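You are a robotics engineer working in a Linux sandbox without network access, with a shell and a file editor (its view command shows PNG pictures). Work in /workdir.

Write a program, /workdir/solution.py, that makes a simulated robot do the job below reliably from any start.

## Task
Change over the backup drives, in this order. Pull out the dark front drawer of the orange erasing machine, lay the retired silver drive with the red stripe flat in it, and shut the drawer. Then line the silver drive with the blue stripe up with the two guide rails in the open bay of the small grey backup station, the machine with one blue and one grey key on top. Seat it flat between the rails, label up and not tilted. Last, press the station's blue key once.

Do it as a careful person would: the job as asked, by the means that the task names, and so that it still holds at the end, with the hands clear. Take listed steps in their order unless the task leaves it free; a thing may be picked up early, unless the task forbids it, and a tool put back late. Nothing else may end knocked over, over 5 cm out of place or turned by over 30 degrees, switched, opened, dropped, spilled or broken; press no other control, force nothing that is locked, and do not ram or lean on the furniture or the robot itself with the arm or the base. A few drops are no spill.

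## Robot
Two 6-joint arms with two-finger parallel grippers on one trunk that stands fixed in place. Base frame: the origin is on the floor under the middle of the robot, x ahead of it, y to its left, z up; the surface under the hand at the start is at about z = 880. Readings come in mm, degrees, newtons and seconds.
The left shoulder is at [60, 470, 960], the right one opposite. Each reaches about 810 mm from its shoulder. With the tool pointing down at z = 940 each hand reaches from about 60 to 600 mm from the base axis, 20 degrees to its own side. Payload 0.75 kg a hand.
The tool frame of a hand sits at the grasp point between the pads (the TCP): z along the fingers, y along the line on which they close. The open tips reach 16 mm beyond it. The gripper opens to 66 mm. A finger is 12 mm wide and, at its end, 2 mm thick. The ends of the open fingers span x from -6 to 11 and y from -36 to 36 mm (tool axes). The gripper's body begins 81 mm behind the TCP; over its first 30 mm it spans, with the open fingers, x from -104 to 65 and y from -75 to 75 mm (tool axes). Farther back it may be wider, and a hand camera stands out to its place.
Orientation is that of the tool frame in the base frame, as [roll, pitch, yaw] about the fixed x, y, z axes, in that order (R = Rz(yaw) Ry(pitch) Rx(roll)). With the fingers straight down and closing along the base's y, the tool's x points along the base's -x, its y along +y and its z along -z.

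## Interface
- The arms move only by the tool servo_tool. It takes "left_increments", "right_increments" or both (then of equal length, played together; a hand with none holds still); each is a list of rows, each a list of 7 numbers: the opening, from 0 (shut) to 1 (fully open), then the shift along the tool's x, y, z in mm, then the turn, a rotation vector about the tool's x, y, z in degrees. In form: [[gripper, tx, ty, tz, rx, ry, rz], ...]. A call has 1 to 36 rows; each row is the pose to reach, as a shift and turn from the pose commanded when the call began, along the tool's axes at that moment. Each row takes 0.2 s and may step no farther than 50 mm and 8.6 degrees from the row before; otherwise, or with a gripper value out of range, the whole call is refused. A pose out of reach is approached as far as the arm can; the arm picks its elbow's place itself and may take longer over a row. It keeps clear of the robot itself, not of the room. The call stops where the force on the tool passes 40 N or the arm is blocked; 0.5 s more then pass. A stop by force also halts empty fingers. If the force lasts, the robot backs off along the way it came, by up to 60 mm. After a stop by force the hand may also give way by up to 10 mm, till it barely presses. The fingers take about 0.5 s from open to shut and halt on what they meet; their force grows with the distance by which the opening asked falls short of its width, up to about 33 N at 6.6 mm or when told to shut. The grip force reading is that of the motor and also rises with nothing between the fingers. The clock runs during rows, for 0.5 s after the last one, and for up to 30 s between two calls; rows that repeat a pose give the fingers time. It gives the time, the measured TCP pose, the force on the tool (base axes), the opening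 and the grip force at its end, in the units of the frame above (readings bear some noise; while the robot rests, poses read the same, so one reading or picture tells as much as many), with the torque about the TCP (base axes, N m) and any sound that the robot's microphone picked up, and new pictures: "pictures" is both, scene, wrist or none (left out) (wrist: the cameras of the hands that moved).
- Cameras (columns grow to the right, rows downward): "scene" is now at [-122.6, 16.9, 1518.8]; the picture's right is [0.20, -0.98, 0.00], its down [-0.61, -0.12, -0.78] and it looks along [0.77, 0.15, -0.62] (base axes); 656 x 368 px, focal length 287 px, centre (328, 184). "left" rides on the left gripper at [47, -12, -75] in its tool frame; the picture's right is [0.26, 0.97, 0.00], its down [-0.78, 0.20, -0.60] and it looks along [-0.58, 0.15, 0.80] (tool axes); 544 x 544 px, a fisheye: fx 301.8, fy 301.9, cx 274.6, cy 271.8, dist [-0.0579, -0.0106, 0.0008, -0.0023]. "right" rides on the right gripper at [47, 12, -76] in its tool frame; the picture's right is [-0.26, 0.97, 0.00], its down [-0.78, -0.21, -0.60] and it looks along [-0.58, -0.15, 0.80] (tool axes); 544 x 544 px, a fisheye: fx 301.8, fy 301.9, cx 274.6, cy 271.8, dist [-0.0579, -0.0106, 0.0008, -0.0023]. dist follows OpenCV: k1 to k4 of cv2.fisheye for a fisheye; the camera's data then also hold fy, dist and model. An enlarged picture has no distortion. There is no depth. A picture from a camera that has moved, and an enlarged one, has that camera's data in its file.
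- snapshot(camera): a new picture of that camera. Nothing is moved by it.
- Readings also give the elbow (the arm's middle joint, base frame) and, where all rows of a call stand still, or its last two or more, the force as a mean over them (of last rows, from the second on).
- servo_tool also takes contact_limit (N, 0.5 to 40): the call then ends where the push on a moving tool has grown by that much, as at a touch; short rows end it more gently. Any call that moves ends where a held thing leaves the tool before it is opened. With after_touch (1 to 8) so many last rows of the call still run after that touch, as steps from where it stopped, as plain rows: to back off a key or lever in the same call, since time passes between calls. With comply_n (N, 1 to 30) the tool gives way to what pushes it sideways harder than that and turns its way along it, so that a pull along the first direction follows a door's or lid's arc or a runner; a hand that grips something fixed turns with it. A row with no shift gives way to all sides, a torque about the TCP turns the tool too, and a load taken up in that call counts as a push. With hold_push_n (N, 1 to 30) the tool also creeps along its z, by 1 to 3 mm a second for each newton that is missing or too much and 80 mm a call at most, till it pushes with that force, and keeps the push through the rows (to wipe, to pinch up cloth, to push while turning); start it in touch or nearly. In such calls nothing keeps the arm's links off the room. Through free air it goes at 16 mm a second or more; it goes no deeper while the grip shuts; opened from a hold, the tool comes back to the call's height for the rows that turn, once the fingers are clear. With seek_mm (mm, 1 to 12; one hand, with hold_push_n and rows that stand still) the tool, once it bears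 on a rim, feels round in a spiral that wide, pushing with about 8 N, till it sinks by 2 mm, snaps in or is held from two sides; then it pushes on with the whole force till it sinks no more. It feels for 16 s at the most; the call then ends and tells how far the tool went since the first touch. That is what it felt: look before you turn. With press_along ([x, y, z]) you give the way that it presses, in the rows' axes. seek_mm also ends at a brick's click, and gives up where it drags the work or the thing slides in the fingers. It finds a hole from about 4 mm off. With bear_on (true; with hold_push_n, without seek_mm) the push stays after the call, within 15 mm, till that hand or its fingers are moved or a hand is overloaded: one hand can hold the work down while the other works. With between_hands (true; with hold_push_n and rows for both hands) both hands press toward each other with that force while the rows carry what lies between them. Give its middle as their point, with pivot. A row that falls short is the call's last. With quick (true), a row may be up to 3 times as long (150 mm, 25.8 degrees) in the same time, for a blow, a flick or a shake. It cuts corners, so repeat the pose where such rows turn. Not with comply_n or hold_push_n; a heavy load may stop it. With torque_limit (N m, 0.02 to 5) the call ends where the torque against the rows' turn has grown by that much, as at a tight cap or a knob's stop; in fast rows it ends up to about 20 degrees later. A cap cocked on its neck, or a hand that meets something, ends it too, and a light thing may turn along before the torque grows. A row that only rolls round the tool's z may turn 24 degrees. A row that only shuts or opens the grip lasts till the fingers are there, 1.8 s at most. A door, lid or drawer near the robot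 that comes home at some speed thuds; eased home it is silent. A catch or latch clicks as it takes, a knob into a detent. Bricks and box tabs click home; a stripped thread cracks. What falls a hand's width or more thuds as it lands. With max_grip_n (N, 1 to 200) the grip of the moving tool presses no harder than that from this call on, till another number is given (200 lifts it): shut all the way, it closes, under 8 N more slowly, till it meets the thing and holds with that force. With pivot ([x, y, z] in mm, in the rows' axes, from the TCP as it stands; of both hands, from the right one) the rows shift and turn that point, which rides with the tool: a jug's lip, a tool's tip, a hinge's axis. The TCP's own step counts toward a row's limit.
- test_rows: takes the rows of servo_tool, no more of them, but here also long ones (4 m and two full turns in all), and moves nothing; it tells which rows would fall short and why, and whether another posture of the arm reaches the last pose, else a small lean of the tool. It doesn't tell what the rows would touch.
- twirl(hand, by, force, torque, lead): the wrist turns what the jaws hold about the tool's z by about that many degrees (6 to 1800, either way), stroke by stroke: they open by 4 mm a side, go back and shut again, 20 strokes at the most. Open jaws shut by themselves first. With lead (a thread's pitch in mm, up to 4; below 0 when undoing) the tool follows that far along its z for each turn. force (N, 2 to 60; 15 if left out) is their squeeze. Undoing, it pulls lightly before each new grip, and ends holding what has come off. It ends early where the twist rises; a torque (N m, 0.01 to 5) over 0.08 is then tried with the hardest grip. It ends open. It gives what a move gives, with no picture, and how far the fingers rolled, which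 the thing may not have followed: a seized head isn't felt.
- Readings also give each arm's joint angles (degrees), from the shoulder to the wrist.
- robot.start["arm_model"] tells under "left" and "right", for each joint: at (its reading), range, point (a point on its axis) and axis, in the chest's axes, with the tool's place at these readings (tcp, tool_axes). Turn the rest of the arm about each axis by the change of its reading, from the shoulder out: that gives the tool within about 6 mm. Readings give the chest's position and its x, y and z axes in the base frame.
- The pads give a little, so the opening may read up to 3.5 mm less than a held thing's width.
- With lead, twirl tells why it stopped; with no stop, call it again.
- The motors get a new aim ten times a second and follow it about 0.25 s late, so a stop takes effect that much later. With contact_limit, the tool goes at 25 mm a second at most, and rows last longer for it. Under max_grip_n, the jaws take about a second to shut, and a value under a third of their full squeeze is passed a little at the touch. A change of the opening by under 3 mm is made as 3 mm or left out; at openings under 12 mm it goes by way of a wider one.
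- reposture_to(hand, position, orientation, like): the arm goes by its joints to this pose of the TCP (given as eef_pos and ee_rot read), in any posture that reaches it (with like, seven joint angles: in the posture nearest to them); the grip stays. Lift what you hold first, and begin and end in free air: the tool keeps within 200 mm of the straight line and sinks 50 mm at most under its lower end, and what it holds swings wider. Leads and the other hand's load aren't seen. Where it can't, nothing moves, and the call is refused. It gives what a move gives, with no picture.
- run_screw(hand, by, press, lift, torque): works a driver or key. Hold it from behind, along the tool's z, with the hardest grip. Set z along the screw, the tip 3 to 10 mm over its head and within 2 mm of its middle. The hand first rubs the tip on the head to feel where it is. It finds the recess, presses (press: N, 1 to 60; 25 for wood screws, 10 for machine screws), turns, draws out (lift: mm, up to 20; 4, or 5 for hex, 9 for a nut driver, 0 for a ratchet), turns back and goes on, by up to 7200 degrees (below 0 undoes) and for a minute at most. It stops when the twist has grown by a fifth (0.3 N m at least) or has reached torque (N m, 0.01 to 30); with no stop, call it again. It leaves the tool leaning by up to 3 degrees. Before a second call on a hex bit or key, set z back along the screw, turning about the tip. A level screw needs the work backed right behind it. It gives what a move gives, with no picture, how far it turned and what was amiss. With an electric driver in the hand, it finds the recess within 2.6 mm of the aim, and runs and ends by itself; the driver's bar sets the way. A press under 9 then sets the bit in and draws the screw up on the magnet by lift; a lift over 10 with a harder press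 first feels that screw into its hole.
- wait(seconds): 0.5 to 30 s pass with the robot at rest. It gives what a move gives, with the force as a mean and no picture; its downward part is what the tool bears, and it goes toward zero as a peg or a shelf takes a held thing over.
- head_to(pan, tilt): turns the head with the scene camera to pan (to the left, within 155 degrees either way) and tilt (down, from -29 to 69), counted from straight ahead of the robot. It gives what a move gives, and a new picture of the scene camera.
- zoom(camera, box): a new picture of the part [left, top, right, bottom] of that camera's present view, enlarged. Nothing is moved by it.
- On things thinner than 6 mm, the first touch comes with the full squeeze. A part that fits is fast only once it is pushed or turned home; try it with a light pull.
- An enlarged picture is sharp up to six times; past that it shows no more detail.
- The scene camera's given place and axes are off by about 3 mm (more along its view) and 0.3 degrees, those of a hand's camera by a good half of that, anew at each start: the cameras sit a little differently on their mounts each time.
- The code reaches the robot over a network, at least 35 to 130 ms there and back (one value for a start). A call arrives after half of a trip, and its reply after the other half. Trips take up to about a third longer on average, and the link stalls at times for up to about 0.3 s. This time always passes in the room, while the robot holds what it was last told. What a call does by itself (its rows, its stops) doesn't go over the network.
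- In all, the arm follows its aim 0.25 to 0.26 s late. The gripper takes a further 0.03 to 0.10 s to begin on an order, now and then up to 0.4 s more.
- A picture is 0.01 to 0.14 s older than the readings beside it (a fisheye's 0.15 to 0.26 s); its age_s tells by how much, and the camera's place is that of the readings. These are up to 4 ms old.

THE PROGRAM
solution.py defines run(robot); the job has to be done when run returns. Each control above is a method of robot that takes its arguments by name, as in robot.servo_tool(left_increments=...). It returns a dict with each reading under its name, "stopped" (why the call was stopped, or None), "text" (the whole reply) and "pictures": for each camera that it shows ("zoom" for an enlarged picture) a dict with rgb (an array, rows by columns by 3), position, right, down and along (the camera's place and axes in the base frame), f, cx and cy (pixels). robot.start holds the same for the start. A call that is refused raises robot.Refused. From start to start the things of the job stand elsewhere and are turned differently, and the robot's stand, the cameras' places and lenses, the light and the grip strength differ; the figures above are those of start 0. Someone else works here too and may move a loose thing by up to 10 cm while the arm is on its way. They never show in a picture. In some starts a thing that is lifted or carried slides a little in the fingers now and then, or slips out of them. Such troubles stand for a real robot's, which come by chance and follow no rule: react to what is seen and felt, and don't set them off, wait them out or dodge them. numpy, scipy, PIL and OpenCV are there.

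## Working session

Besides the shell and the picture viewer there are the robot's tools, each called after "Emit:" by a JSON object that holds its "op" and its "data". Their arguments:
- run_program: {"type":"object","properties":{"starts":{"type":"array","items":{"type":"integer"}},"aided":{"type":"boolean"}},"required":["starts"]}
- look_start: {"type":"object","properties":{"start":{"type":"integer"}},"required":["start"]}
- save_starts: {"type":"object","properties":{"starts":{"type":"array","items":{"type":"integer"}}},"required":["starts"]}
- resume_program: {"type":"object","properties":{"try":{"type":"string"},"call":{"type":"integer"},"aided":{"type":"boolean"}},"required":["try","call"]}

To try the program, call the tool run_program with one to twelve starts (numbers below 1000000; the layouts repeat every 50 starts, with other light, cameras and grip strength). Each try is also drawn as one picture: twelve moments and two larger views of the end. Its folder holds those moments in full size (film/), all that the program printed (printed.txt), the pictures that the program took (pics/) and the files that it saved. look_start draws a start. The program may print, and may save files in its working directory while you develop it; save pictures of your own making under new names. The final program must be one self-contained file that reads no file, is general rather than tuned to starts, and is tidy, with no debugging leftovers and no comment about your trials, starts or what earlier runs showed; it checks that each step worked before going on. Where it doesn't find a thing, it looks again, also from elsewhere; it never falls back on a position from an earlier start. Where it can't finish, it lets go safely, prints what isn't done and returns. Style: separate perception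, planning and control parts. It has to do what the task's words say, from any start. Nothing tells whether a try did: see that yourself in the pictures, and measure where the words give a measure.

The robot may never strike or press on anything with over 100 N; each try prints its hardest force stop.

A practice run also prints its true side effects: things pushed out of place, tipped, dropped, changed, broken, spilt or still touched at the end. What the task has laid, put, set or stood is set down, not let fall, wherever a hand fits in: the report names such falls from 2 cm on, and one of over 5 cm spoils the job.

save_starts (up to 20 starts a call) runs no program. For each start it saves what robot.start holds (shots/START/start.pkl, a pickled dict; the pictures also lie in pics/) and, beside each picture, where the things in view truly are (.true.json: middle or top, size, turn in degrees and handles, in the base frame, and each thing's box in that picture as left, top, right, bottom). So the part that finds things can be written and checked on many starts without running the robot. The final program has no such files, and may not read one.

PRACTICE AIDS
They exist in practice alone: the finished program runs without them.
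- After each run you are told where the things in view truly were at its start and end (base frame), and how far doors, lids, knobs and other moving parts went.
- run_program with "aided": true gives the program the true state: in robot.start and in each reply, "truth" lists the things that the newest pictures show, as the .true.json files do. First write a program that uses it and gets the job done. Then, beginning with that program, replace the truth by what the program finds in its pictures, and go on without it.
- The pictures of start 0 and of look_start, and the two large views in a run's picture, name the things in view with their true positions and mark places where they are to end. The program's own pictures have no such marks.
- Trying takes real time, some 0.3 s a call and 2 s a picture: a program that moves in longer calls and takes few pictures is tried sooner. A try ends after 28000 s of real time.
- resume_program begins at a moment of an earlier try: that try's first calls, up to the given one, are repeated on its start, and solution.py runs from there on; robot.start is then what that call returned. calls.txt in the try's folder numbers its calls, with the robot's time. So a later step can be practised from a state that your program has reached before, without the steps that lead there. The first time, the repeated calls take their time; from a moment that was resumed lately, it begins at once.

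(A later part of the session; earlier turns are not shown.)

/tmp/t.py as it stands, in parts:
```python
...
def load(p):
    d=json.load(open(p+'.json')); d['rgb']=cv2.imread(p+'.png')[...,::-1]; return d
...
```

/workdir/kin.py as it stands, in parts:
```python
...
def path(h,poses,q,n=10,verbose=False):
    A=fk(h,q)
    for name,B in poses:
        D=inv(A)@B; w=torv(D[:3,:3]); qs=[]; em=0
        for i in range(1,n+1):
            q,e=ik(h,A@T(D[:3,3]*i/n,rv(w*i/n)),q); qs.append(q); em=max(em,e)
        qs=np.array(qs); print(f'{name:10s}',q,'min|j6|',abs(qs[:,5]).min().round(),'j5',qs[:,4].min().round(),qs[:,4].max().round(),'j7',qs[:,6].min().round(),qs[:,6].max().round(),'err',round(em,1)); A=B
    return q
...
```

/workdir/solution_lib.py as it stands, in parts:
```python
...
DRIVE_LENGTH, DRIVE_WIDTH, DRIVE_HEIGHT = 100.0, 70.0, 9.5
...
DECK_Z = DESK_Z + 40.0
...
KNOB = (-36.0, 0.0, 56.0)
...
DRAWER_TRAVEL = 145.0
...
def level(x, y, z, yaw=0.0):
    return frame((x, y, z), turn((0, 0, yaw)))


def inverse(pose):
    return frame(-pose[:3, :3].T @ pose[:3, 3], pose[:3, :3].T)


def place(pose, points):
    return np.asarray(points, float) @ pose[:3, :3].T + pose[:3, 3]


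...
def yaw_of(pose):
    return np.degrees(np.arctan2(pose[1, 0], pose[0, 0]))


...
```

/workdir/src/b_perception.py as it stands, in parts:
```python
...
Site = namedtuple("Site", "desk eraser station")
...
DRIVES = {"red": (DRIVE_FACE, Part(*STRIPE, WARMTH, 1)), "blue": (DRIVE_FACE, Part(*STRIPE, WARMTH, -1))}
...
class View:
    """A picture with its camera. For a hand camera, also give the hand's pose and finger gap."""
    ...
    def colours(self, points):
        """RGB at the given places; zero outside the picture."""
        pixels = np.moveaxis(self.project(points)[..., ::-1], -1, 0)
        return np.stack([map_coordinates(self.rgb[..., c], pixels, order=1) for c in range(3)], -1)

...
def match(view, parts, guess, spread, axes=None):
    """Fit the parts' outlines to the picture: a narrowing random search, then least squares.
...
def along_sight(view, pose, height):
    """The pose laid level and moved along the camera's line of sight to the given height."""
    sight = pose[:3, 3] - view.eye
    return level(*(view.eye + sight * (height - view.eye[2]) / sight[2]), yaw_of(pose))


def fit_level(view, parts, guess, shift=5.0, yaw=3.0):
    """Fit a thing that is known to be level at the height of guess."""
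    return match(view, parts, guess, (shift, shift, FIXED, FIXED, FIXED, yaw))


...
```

```bash
cd /workdir && python - <<'EOF'
import pickle, numpy as np
np.set_printoptions(precision=1, suppress=True, linewidth=200)
s = pickle.load(open('shots/8/start.pkl','rb'))
for side in ('left','right'):
    m = s['arm_model'][side]
    for k in ('at','range','point','axis','tcp','tool_axes'): print(side, k, np.array(m[k]).round(2).tolist())
L = pickle.load(open('runs/017_start55/log.pkl','rb'))
for n,name,k,r in L:
    if name=='servo_tool' and n in (124,125,136,137,138):
        print(n, len(k['left_increments']), r['left_joint angles'], r['left_eef_pos'], r['stopped'], r['clock'])
        if n==136: print(r['text']); print([x for x in r if not x.startswith(('left','right'))])
EOF
cat kin.py | head -40; for s in 54 59; do grep -B7 -A3 SETBACK runs/017_start$s/dev.txt | cut -c1-170; done; grep -h heard runs/017*/dev.txt | cut -c6- | sort | uniq -c
```

```text
left at [60.27, 18.02, 0.0, 52.88, 0.0, 109.69, 60.27]
left range [[-175.0, 175.0], [-104.0, 70.0], [0.0, 0.0], [2.0, 178.0], [-175.0, 175.0], [-105.0, 126.0], [-175.0, 175.0]]
left point [[60.0, 470.0, -48.0], [60.0, 470.0, 0.0], [60.0, 470.0, 0.0], [134.1, 340.2, 266.9], [227.8, 176.1, 332.3], [274.7, 94.1, 365.0], [274.1, 95.0, 260.3]]
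left axis [[0.0, 0.0, -1.0], [0.87, 0.5, 0.0], [0.0, 0.0, 0.0], [0.87, 0.5, 0.0], [-0.47, 0.82, -0.33], [0.87, 0.5, 0.0], [0.0, -0.01, 1.0]]
left tcp [273.7, 95.8, 165.3]
left tool_axes [[-1.0, -0.0, 0.0], [-0.0, 1.0, 0.01], [-0.0, 0.01, -1.0]]
right at [-42.15, -15.14, 0.0, 95.03, -0.13, 101.72, -42.24]
right range [[-175.0, 175.0], [-104.0, 70.0], [0.0, 0.0], [2.0, 178.0], [-175.0, 175.0], [-105.0, 126.0], [-175.0, 175.0]]
right point [[60.0, -470.0, -48.1], [60.0, -470.0, 0.0], [60.0, -470.0, 0.0], [44.5, -456.0, 305.1], [190.5, -588.1, 340.2], [263.5, -654.2, 357.8], [261.2, -652.4, 253.1]]
right axis [[0.0, 0.0, 1.0], [0.67, 0.74, 0.0], [0.0, 0.0, 0.0], [0.67, 0.74, 0.0], [0.73, -0.66, 0.18], [0.67, 0.74, -0.0], [-0.02, 0.02, -1.0]]
right tcp [259.1, -650.8, 158.1]
right tool_axes [[-1.0, -0.0, 0.02], [-0.0, 1.0, 0.02], [-0.02, 0.02, -1.0]]
124 11 [53.9, 11.5, 0.0, 92.6, -5.2, 73.5, -17.7] [320.3, 142.8, 970.1] None 188.6
125 2 [53.9, 11.7, 0.0, 92.4, -5.2, 73.5, -17.7] [320.6, 142.1, 969.4] None 189.6
136 26 [47.0, -3.2, 0.0, 103.4, -2.5, 81.7, 175.1] [292.2, 233.6, 1010.6] None 213.3
clock: 213.3
left_eef_pos: [292.2, 233.6, 1010.6]
left_ee_rot: [-177.7, 2.2, -52.3]
left_wrist_force: [-9.2, 10.7, -4.9]
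left_torque: [0.29, 0.1, -0.06]
left_finger_gap: 65.9
left_grip_force: 0.1
left_joint angles: [47.0, -3.2, 0.0, 103.4, -2.5, 81.7, 175.1]
left_elbow: [89.0, 438.9, 1262.9]
left hand out of reach, approached as far as the arm can: row 20 (row 20: joint 6 at its end (1 is at the shoulder); short by 13.0 mm and 8.0 degrees)
right_eef_pos: [262.1, -422.4, 1118.0]
right_ee_rot: [-179.7, -1.3, 180.0]
right_wrist_force: [3.5, 0.7, -6.1]
right_torque: [-0.01, -0.47, -0.04]
right_finger_gap: 65.9
right_grip_force: 0.1
right_joint angles: [13.3, -26.6, 0.0, 104.6, 0.0, 103.4, 13.2]
right_elbow: [-19.0, -488.9, 1254.9]
left joints allow a turn about the tool's z of: [350.0, 0.0]
chest position: [0.2, -0.0, 960.2]
chest axes: [[1.0, 0.0, 0.0], [0.0, 1.0, 0.0], [0.0, 0.0, 1.0]]
head pan, tilt: [4.9, 50.1]
['stopped', 'text', 'clock', 'chest position', 'chest axes', 'head pan, tilt', 'truth']
137 2 [47.0, -3.2, 0.0, 103.4, -2.5, 81.7, 175.1] [292.2, 233.6, 1010.6] None 214.3
138 7 [47.0, -3.2, 0.0, 103.4, -2.5, 81.6, 175.1] [292.6, 233.2, 1010.6] None 215.5
from devlib import *
from scipy.optimize import least_squares
S=pickle.load(open('shots/0/start.pkl','rb'))
def fk(h,q):
    m=S['arm_model'][h]; M=np.eye(4)
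    for a,p,w,v in zip(m['at'],m['point'],m['axis'],q):
        R=rv(np.array(w)*(v-a)); M=M@T(np.array(p)-R@p,R)
    return T([0,0,960],np.eye(3))@M@T(m['tcp'],Rot.from_matrix(np.array(m['tool_axes']).T).as_matrix())
def ik(h,M,q0):
    idx=[0,1,3,4,5,6]
    def f(x):
        q=np.zeros(7); q[idx]=x; A=fk(h,q)
        return np.r_[A[:3,3]-M[:3,3],3*torv(A[:3,:3]@M[:3,:3].T),1e-3*(x-np.array(q0)[idx])]
    r=least_squares(f,np.array(q0)[idx]); q=np.zeros(7); q[idx]=r.x
    return q,np.linalg.norm(r.fun[:6])
def path(h,poses,q,n=10,verbose=False):
    A=fk(h,q)
    for name,B in poses:
        D=inv(A)@B; w=torv(D[:3,:3]); qs=[]; em=0
        for i in range(1,n+1):
            q,e=ik(h,A@T(D[:3,3]*i/n,rv(w*i/n)),q); qs.append(q); em=max(em,e)
        qs=np.array(qs); print(f'{name:10s}',q,'min|j6|',abs(qs[:,5]).min().round(),'j5',qs[:,4].min().round(),qs[:,4].max().round(),'j7',qs[:,6].min().round(),qs[:,6].max().round(),'err',round(em,1)); A=B
    return q
if __name__=='__main__':
    q0=S['left_joint angles']
    print(aim(0,20,90),aim(0,20,-90))
    for roll in [90,-90]:
      for ex,dy in [(200,-50),(200,-150),(250,-150)]:
        print('roll',roll,ex,dy)
        path('left',[('down',T([ex+50,dy+160,960],aim(0,90,roll))),('grasp',T([ex-20,dy+160,905],aim(0,18,roll))),('mid',T([ex+120,dy+160,960],aim(-45,30,roll))),('tray',T([ex+185,dy+10,955],aim(-90,30,roll))),('rel',T([ex+185,dy+10,945],aim(-90,60,roll)))],q0)
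        path('left',[('down',T([ex+50,dy+300,960],aim(0,90,roll))),('grasp',T([ex-20,dy+300,905],aim(0,18,roll))),('bay',T([ex+275,dy+300,950],aim(0,18,roll))),('push',T([ex+315,dy+300,935],aim(0,45,roll))),('key',T([ex+460,dy+328,985],aim(-25,55,roll)))],q0)
[ 59]    settle [ 261.3   18.4 1001.2] miss [ 0.1  1.2 -0.9  0.   0.4  0.4] lead [ 2.1 -1.2 31.2] F [-0.5, 2.4, -9.8]
[ 64]    settle [ 369.4 -152.8 1000.5] miss [-0.4  0.1 -2.5 -0.5  0.1  0.1] lead [ 1.1  2.9 11.5] F [-2.2, -11.7, -3.9]
[ 66]    settle [ 389.4 -152.7  990.5] miss [ 0.5  0.6  1.1  0.3 -0.1 -0. ] lead [3.3 2.4 7.8] F [-6.9, -10.8, 0.0]
[ 75] knob_travel 60.0 q 0.71 0.71 145.0
[ 77] drive red [ 428.6 -143.1  924.6] yaw 0.0 tilt 0.3 q 1.00 1.00 true [425.0, -141.0, 924.0] 0 0 [-36.9   7.3  44.6] yaw -0.3 tilt 0.3
[ 78] knob_travel 60.0 q 1.00 1.00 145.0
[ 78] == push_drawer
[ 81] SETBACK the right arm was stopped: stopped in row 2 (right hand): the force on the tool passed its limit at 40 N (the readings are from after the stop); the command
[ 85] knob_travel 129.0 q 1.00 1.00 131.1
[ 85] == push_drawer
[ 87]    settle [ 293.5 -151.1  942. ] miss [-0.1 -0.1  1.7 -0.2 -0.7 -0.4] lead [1.7 5.1 5. ] F [-4.4, -13.4, 1.3]
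--
[187] drive blue [512.4 147.9 925.6] yaw 1.1 tilt 0.2 q 0.99 0.99 true [510.0, 149.0, 925.0] 1 0 [-61.7  -0.5   5.6] yaw 0.9 tilt 0.2
[187] touch ('left', 'drag', array([530.3, 150.4, 941.5]), array([69.7,  0.7, -0. ]), 0)
[189] sight left True q 0.99 0.99 err [ 3.9 -3.6 -6.7  3.9 -2.1 -2.9] left [ 1.4 -1.3 -1.5  0.  -0.1  0.1]
[192] hover miss [ 0.6 -0.1  8.9 -0.1 -0.  -0.1] lead [1.  1.4 1.7] F [3.9, -3.2, 7.0]
[199] drive blue [578.9 148.2 925.9] yaw 0.6 tilt 0.2 q 1.00 1.00 true [576.0, 149.0, 925.0] 1 0 [ 4.7 -0.4  5.9] yaw 0.4 tilt 0.2
[199] == press_key
[202] sight left False q 0.50 0.38 err [  1.1 -10.4  -7.    4.4  -1.8  -2.8] left [ 1.4 -1.3 -1.5  0.  -0.1  0.1]
[202] SETBACK the left camera doesn't see the station where it was
[205] == press_key
[206] lamp False display 1.00
[208] sight left True q 0.61 0.45 err [-1.4 -9.9 -2.8  4.4 -1.5 -3.1] left [ 1.5 -1.5 -0.   0.3  0.2  0. ]
[ 74]    settle [ 260.5   26.  1000.8] miss [ 1.1  0.7  0.8 -0.1 -0.1 -0.1] lead [ 0.4 -0.1 29.2] F [0.5, -0.8, -9.7]
[ 77]    settle [ 368.4 -149.8 1001.4] miss [ 0.5 -0.8 -0.9 -0.2 -0.2  0.1] lead [1.7 0.6 3. ] F [-1.3, 0.1, 3.5]
[ 79]    settle [ 388.4 -149.7  991.4] miss [ 0.9 -0.2 -1.9 -0.4  0.1  0.2] lead [3.3 3.9 9.5] F [-7.1, -10.1, -1.8]
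[ 88] knob_travel 61.0 q 0.73 0.73 145.0
[ 90] drive red [ 430.5 -147.4  924.3] yaw 0.1 tilt 0.2 q 1.00 1.00 true [424.0, -146.0, 924.0] 0 0 [-37.1   2.5  44.3] yaw -0.1 tilt 0.2
[ 91] knob_travel 61.0 q 1.00 1.00 145.0
[ 91] == push_drawer
[ 95] SETBACK the right arm was stopped: stopped in row 2 (right hand): the force on the tool passed its limit at 40 N (the readings are from after the stop); the command
[ 99] knob_travel 131.0 q 1.00 1.00 134.9
[ 99] == push_drawer
[102]    settle [ 293.6 -150.3  942. ] miss [ 0.7  0.7 -0.1 -0.1 -0.3  0.3] lead [ 0.9 -0.7  1. ] F [-0.9, 3.2, 5.8]
     10     | heard: click
```

```bash
cd /workdir && cat mont.py && ls runs/017_start54/c0{75,78}* runs/017_start54/c202* runs/017_start64/c{198,201}* && python mont.py tmp/m1.png 2 runs/017_start54/c078_zoom.png runs/017_start64/c198_zoom.png runs/017_start54/c202_left.png runs/017_start64/c201_left.png
```

```text
import sys
from PIL import Image, ImageDraw
out=sys.argv[1]; cols=int(sys.argv[2]); fs=sys.argv[3:]
ims=[Image.open(f).convert('RGB') for f in fs]
w=max(i.width for i in ims); h=max(i.height for i in ims)
rows=(len(ims)+cols-1)//cols
W=Image.new('RGB',(w*cols,h*rows))
for k,i in enumerate(ims):
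    W.paste(i,(w*(k%cols),h*(k//cols))); ImageDraw.Draw(W).text((w*(k%cols)+3,h*(k//cols)+3),'/'.join(fs[k].split('/')[-1:]),fill=(0,255,0))
W.save(out)
runs/017_start54/c075_zoom.json
runs/017_start54/c075_zoom.png
runs/017_start54/c078_zoom.json
runs/017_start54/c078_zoom.png
runs/017_start54/c202_left.json
runs/017_start54/c202_left.png
runs/017_start64/c198_zoom.json
runs/017_start64/c198_zoom.png
runs/017_start64/c201_left.json
runs/017_start64/c201_left.png
```

View /workdir/tmp/m1.png

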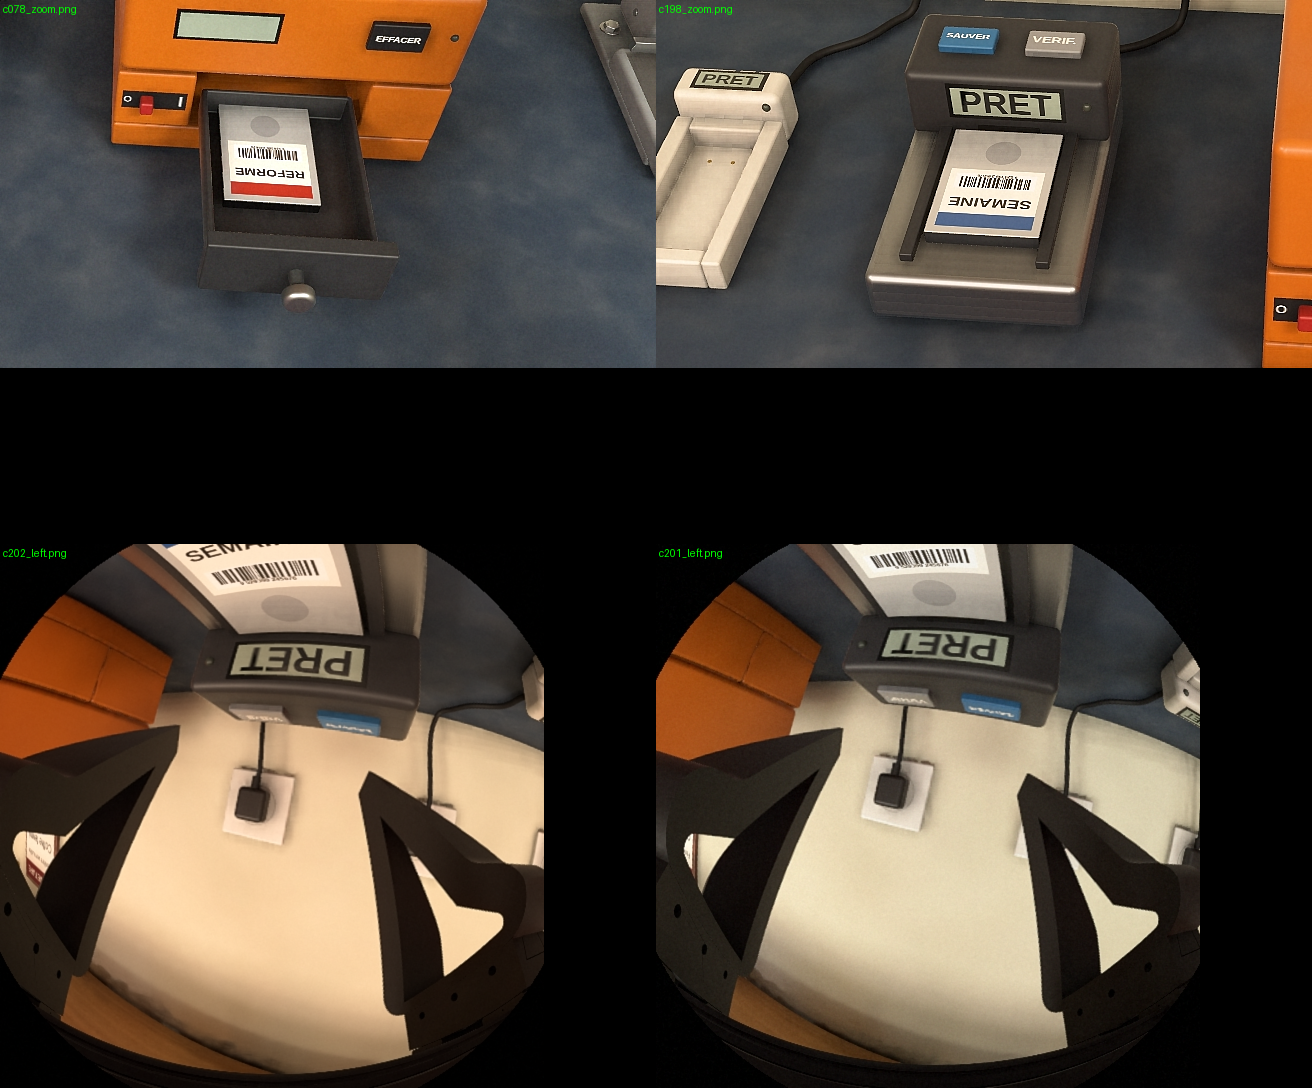

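```bash
cd /workdir && cat > replay.py <<'EOF'
import re, json, glob, os, sys, pickle
exec(''.join(open(f'src/{f}.py').read() for f in ('a_geometry','b_perception','c_planning')))
np.set_printoptions(precision=1,suppress=True,linewidth=170)
def pic(run,n,cam):
    p=json.load(open(f'{run}/c{n:03d}_{cam}.json')); p['rgb']=cv2.imread(f'{run}/c{n:03d}_{cam}.png')[...,::-1]; return p
def nums(s): return [float(x) for x in re.findall(r'-?\d+\.?\d*',s)]
def lines(run):
    """yields call number, text, site, view function"""
    site=None
    for l in open(f'{run}/dev.txt'):
        m=re.match(r'\[ *(\d+)\] (.*)',l)
        if not m: continue
        n,t=int(m[1]),m[2]
        if t.startswith('survey True'):
            v=nums(t); sb=v[0]; site=Site(*[level(*v[1+5*k:5+5*k]) for k in range(3)])
            wide=View(pic(run,max(int(os.path.basename(f)[1:4]) for f in glob.glob(f'{run}/c*_scene.json') if int(os.path.basename(f)[1:4])<=n),'scene'))
        def view(n=n):
            v=View(pic(run,n,'zoom')); v.eye=v.eye+sb*wide.axes[2]; return v
        yield n,t,site,view
EOF
cat > t_knob.py <<'EOF'
from replay import *
def scores(view, eraser):
    travels = np.arange(0.0, DRAWER_TRAVEL + 15)
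    angles = np.radians(np.arange(35, 326, 10))
    arc = np.c_[0 * angles, np.sin(angles), np.cos(angles)]
    knobs = np.array(KNOB) - travels[:, None, None] * (1, 0, 0)
    disc, ring = (view.colours(place(eraser, knobs + np.vstack([r * arc for r in radii]))).min(-1) for radii in ((3, 6, 9), (19, 22, 25)))
    return travels, disc.mean(1) / np.percentile(ring, 96, axis=1)
res=[]
for run in sorted(glob.glob('runs/01[4-9]_start*')+glob.glob('runs/0[2-9]*_start*')):
    out=[]
    for n,t,site,view in lines(run):
        if t.startswith('knob_travel') and not t.endswith('None'):
            true=nums(t)[-1]; tr,s=scores(view(),site.eraser); k=s.argmax(); o=s[np.abs(tr-true)>15].max()
            x=f'{true:.0f}:{tr[k]-true:+.0f}({s[k]:.1f}/{o:.1f})'
            if x not in out: out.append(x)
    print(run[5:],*out[:9])
EOF
python t_knob.py
cat > t_seat.py <<'EOF'
from replay import *
for run in sorted(glob.glob('runs/01[4-9]_start*')):
    L=pickle.load(open(run+'/log.pkl','rb')); bay=None
    for e in L:
        for t in e[3].get('truth',[]):
            if t['name']=='backup station bay': bay=np.array(t['top'])
    out=[]
    for n,t,site,view in lines(run):
        if t.startswith('drive blue [') and 'inset' not in t:
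            v=nums(t); pose=level(*v[:4]); V=view()
            f=fit_level(V,DRIVES['blue'],along_sight(V,pose,DECK_Z+DRIVE_HEIGHT),2,1)
            loc=inverse(site.station)@f.pose; true=np.array(v[7:10])-bay
            out.append(f'true {true[:2]} level {loc[:2,3]} yaw {yaw_of(loc):.1f} free z {v[2]-920:.1f} tilt {v[4]} q {f.quality:.2f} |')
    print(run[5:],*out)
EOF
python t_seat.py
```

```text
014_start0 0:+0(1.8/1.0) 145:-4(1.8/1.0)
015_start1 0:+0(1.7/1.0) 145:-4(1.9/1.1)
015_start13 0:+0(1.8/1.0) 4:-4(2.2/1.0) 145:-4(1.8/1.0)
015_start18 0:+0(1.7/1.0) 1:-1(1.7/1.0) 145:-6(1.8/1.0)
015_start2 0:+0(1.8/1.0) 1:-1(1.8/1.0) 1:-1(1.9/1.0) 145:-4(1.9/1.0)
015_start3 0:+0(1.9/1.0) 145:-4(1.9/1.0)
015_start7 0:+0(1.7/1.0) 145:-4(1.8/1.1)
016_start13 145:-5(1.8/1.0)
016_start2 145:-5(1.9/1.0)
017_start2 0:+0(1.8/1.0) 145:-4(1.9/1.0) -0:+0(1.8/1.0)
017_start54 0:+0(1.8/1.0) 145:-5(1.9/1.1) 145:-4(1.9/1.0) 131:-4(2.0/1.1) -0:+0(1.8/1.0)
017_start55 0:+0(1.8/1.0) 145:-4(1.7/1.0) 145:-4(1.8/1.0) 145:-5(1.7/1.0) -0:+0(1.8/1.0)
017_start56 0:+0(1.8/1.0) 145:-4(1.9/1.0) -0:+0(1.8/1.0)
017_start59 0:+0(1.7/1.0) 0:+0(1.8/1.0) 145:-4(1.8/1.1) 135:-4(1.9/0.9) -0:+0(1.8/1.0)
017_start60 0:+0(1.9/1.0) 0:+0(1.8/1.0) 145:-4(1.8/1.0) -0:+0(1.9/1.0)
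017_start61 0:+0(1.8/1.0) 145:-5(1.9/1.0) -0:+0(1.8/1.0)
017_start62 0:+0(1.7/1.0) 0:+0(1.8/1.0) 145:-4(1.7/1.0) 145:-5(1.7/1.0) -0:+0(1.7/1.0)
017_start64 0:+0(1.8/1.0) 0:+0(1.9/1.0) 145:-4(1.7/1.1) 145:-4(1.7/1.0) -0:+0(1.8/1.0)
017_start67 0:+0(1.7/1.0) 145:-5(1.8/1.0) -0:+0(1.7/1.0)
017_start69 0:+0(1.9/1.0) 0:+0(1.8/1.0) 145:-5(1.7/1.0) 145:-4(1.7/1.0) -0:+0(1.9/1.0)
017_start8 0:+0(1.8/1.0) 0:+0(1.9/1.0)
014_start0 true [-65.   1.] level [-63.2   0.1] yaw -1.6 free z 8.2 tilt 0.5 q 0.87 | true [ 1. -2.] level [ 2.  -2.2] yaw 0.0 free z 8.6 tilt 0.5 q 0.89 |
015_start1 true [-71.  -1.] level [-69.8  -0.9] yaw 0.1 free z 5.1 tilt 0.1 q 0.99 | true [ 0. -2.] level [ 1.2 -1.7] yaw 0.1 free z 5.6 tilt 0.1 q 1.00 |
015_start13 true [-58.   0.] level [-57.1  -0.3] yaw 0.0 free z 6.6 tilt 0.1 q 0.89 | true [ 1. -2.] level [ 2.1 -2.2] yaw -0.1 free z 7.2 tilt 0.2 q 0.91 |
015_start18 true [-68.   0.] level [-67.2  -0.1] yaw 0.1 free z 5.4 tilt 0.1 q 0.99 | true [ 0. -2.] level [ 1.4 -2. ] yaw -0.0 free z 5.6 tilt 0.0 q 1.00 |
015_start2 true [-68.   0.] level [-67.2  -0.2] yaw 0.3 free z 6.3 tilt 0.2 q 0.99 | true [ 0. -1.] level [ 0.9 -1.7] yaw 0.1 free z 7.1 tilt 0.1 q 1.00 |
015_start3 true [-64.   0.] level [-62.2  -0.2] yaw 0.5 free z 7.1 tilt 0.4 q 0.87 | true [-1. -1.] level [ 1.  -1.1] yaw 0.2 free z 7.8 tilt 0.4 q 0.92 |
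015_start7 true [-65.   0.] level [-64.4   0.1] yaw 0.4 free z 5.3 tilt 0.4 q 0.99 | true [ 1. -2.] level [ 1.6 -2.1] yaw -0.0 free z 6.3 tilt 0.3 q 1.00 |
016_start13
016_start2
017_start2 true [-62.   0.] level [-61.5  -0.5] yaw -0.1 free z 6.5 tilt 0.2 q 0.99 | true [-1. -1.] level [-0.3 -0.9] yaw 0.2 free z 7.5 tilt 0.1 q 1.00 |
017_start54 true [-66.  -2.] level [-61.5  -1.1] yaw 1.4 free z 8.6 tilt 5.0 q 0.37 | true [-67.  -1.] level [-66.   -1.4] yaw 0.9 free z 5.6 tilt 0.2 q 0.99 | true [-1. -1.] level [ 0.4 -1.3] yaw 0.4 free z 5.9 tilt 0.2 q 1.00 |
017_start55
017_start56 true [-70.   0.] level [-68.4  -0.3] yaw 0.1 free z 5.5 tilt 0.2 q 0.98 | true [ 1. -2.] level [ 2.3 -2.1] yaw -0.1 free z 5.6 tilt 0.2 q 1.00 |
017_start59 true [-65.  -2.] level [-60.8  -0.8] yaw 1.1 free z 7.9 tilt 4.9 q 0.36 | true [-65.   0.] level [-64.   -0.6] yaw -0.3 free z 5.3 tilt 0.2 q 0.99 | true [ 0. -2.] level [ 0.7 -1.8] yaw -0.0 free z 5.6 tilt 0.2 q 1.00 |
017_start60 true [-65.   2.] level [-64.2   1.3] yaw 0.5 free z 6.0 tilt 0.2 q 0.99 | true [ 0. -1.] level [ 0.9 -1.2] yaw 0.4 free z 7.0 tilt 0.2 q 1.00 |
017_start61 true [-67.   1.] level [-64.    1.2] yaw -1.3 free z 6.2 tilt 0.6 q 0.73 | true [ 0. -2.] level [ 2.  -2.1] yaw -0.0 free z 6.5 tilt 0.6 q 0.76 |
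017_start62 true [-62.   1.] level [-60.2   0.6] yaw 0.4 free z 6.1 tilt 0.2 q 0.96 | true [ 1. -2.] level [ 2. -2.] yaw 0.0 free z 6.8 tilt 0.2 q 0.99 |
017_start64 true [-61.  -2.] level [-59.4  -2. ] yaw 0.1 free z 5.2 tilt 0.2 q 0.95 | true [-4. -2.] level [-3.1 -2. ] yaw -0.1 free z 5.3 tilt 0.2 q 0.98 |
017_start67 true [-65.   1.] level [-63.6   1. ] yaw -0.3 free z 7.2 tilt 0.5 q 0.91 | true [ 1. -2.] level [ 2.4 -2.2] yaw 0.1 free z 7.4 tilt 0.6 q 0.95 |
017_start69 true [-66.  -1.] level [-63.5  -0.7] yaw 0.6 free z 6.7 tilt 0.6 q 0.82 | true [ 1. -2.] level [ 3. -2.] yaw 0.1 free z 6.3 tilt 0.6 q 0.86 |
017_start8
```

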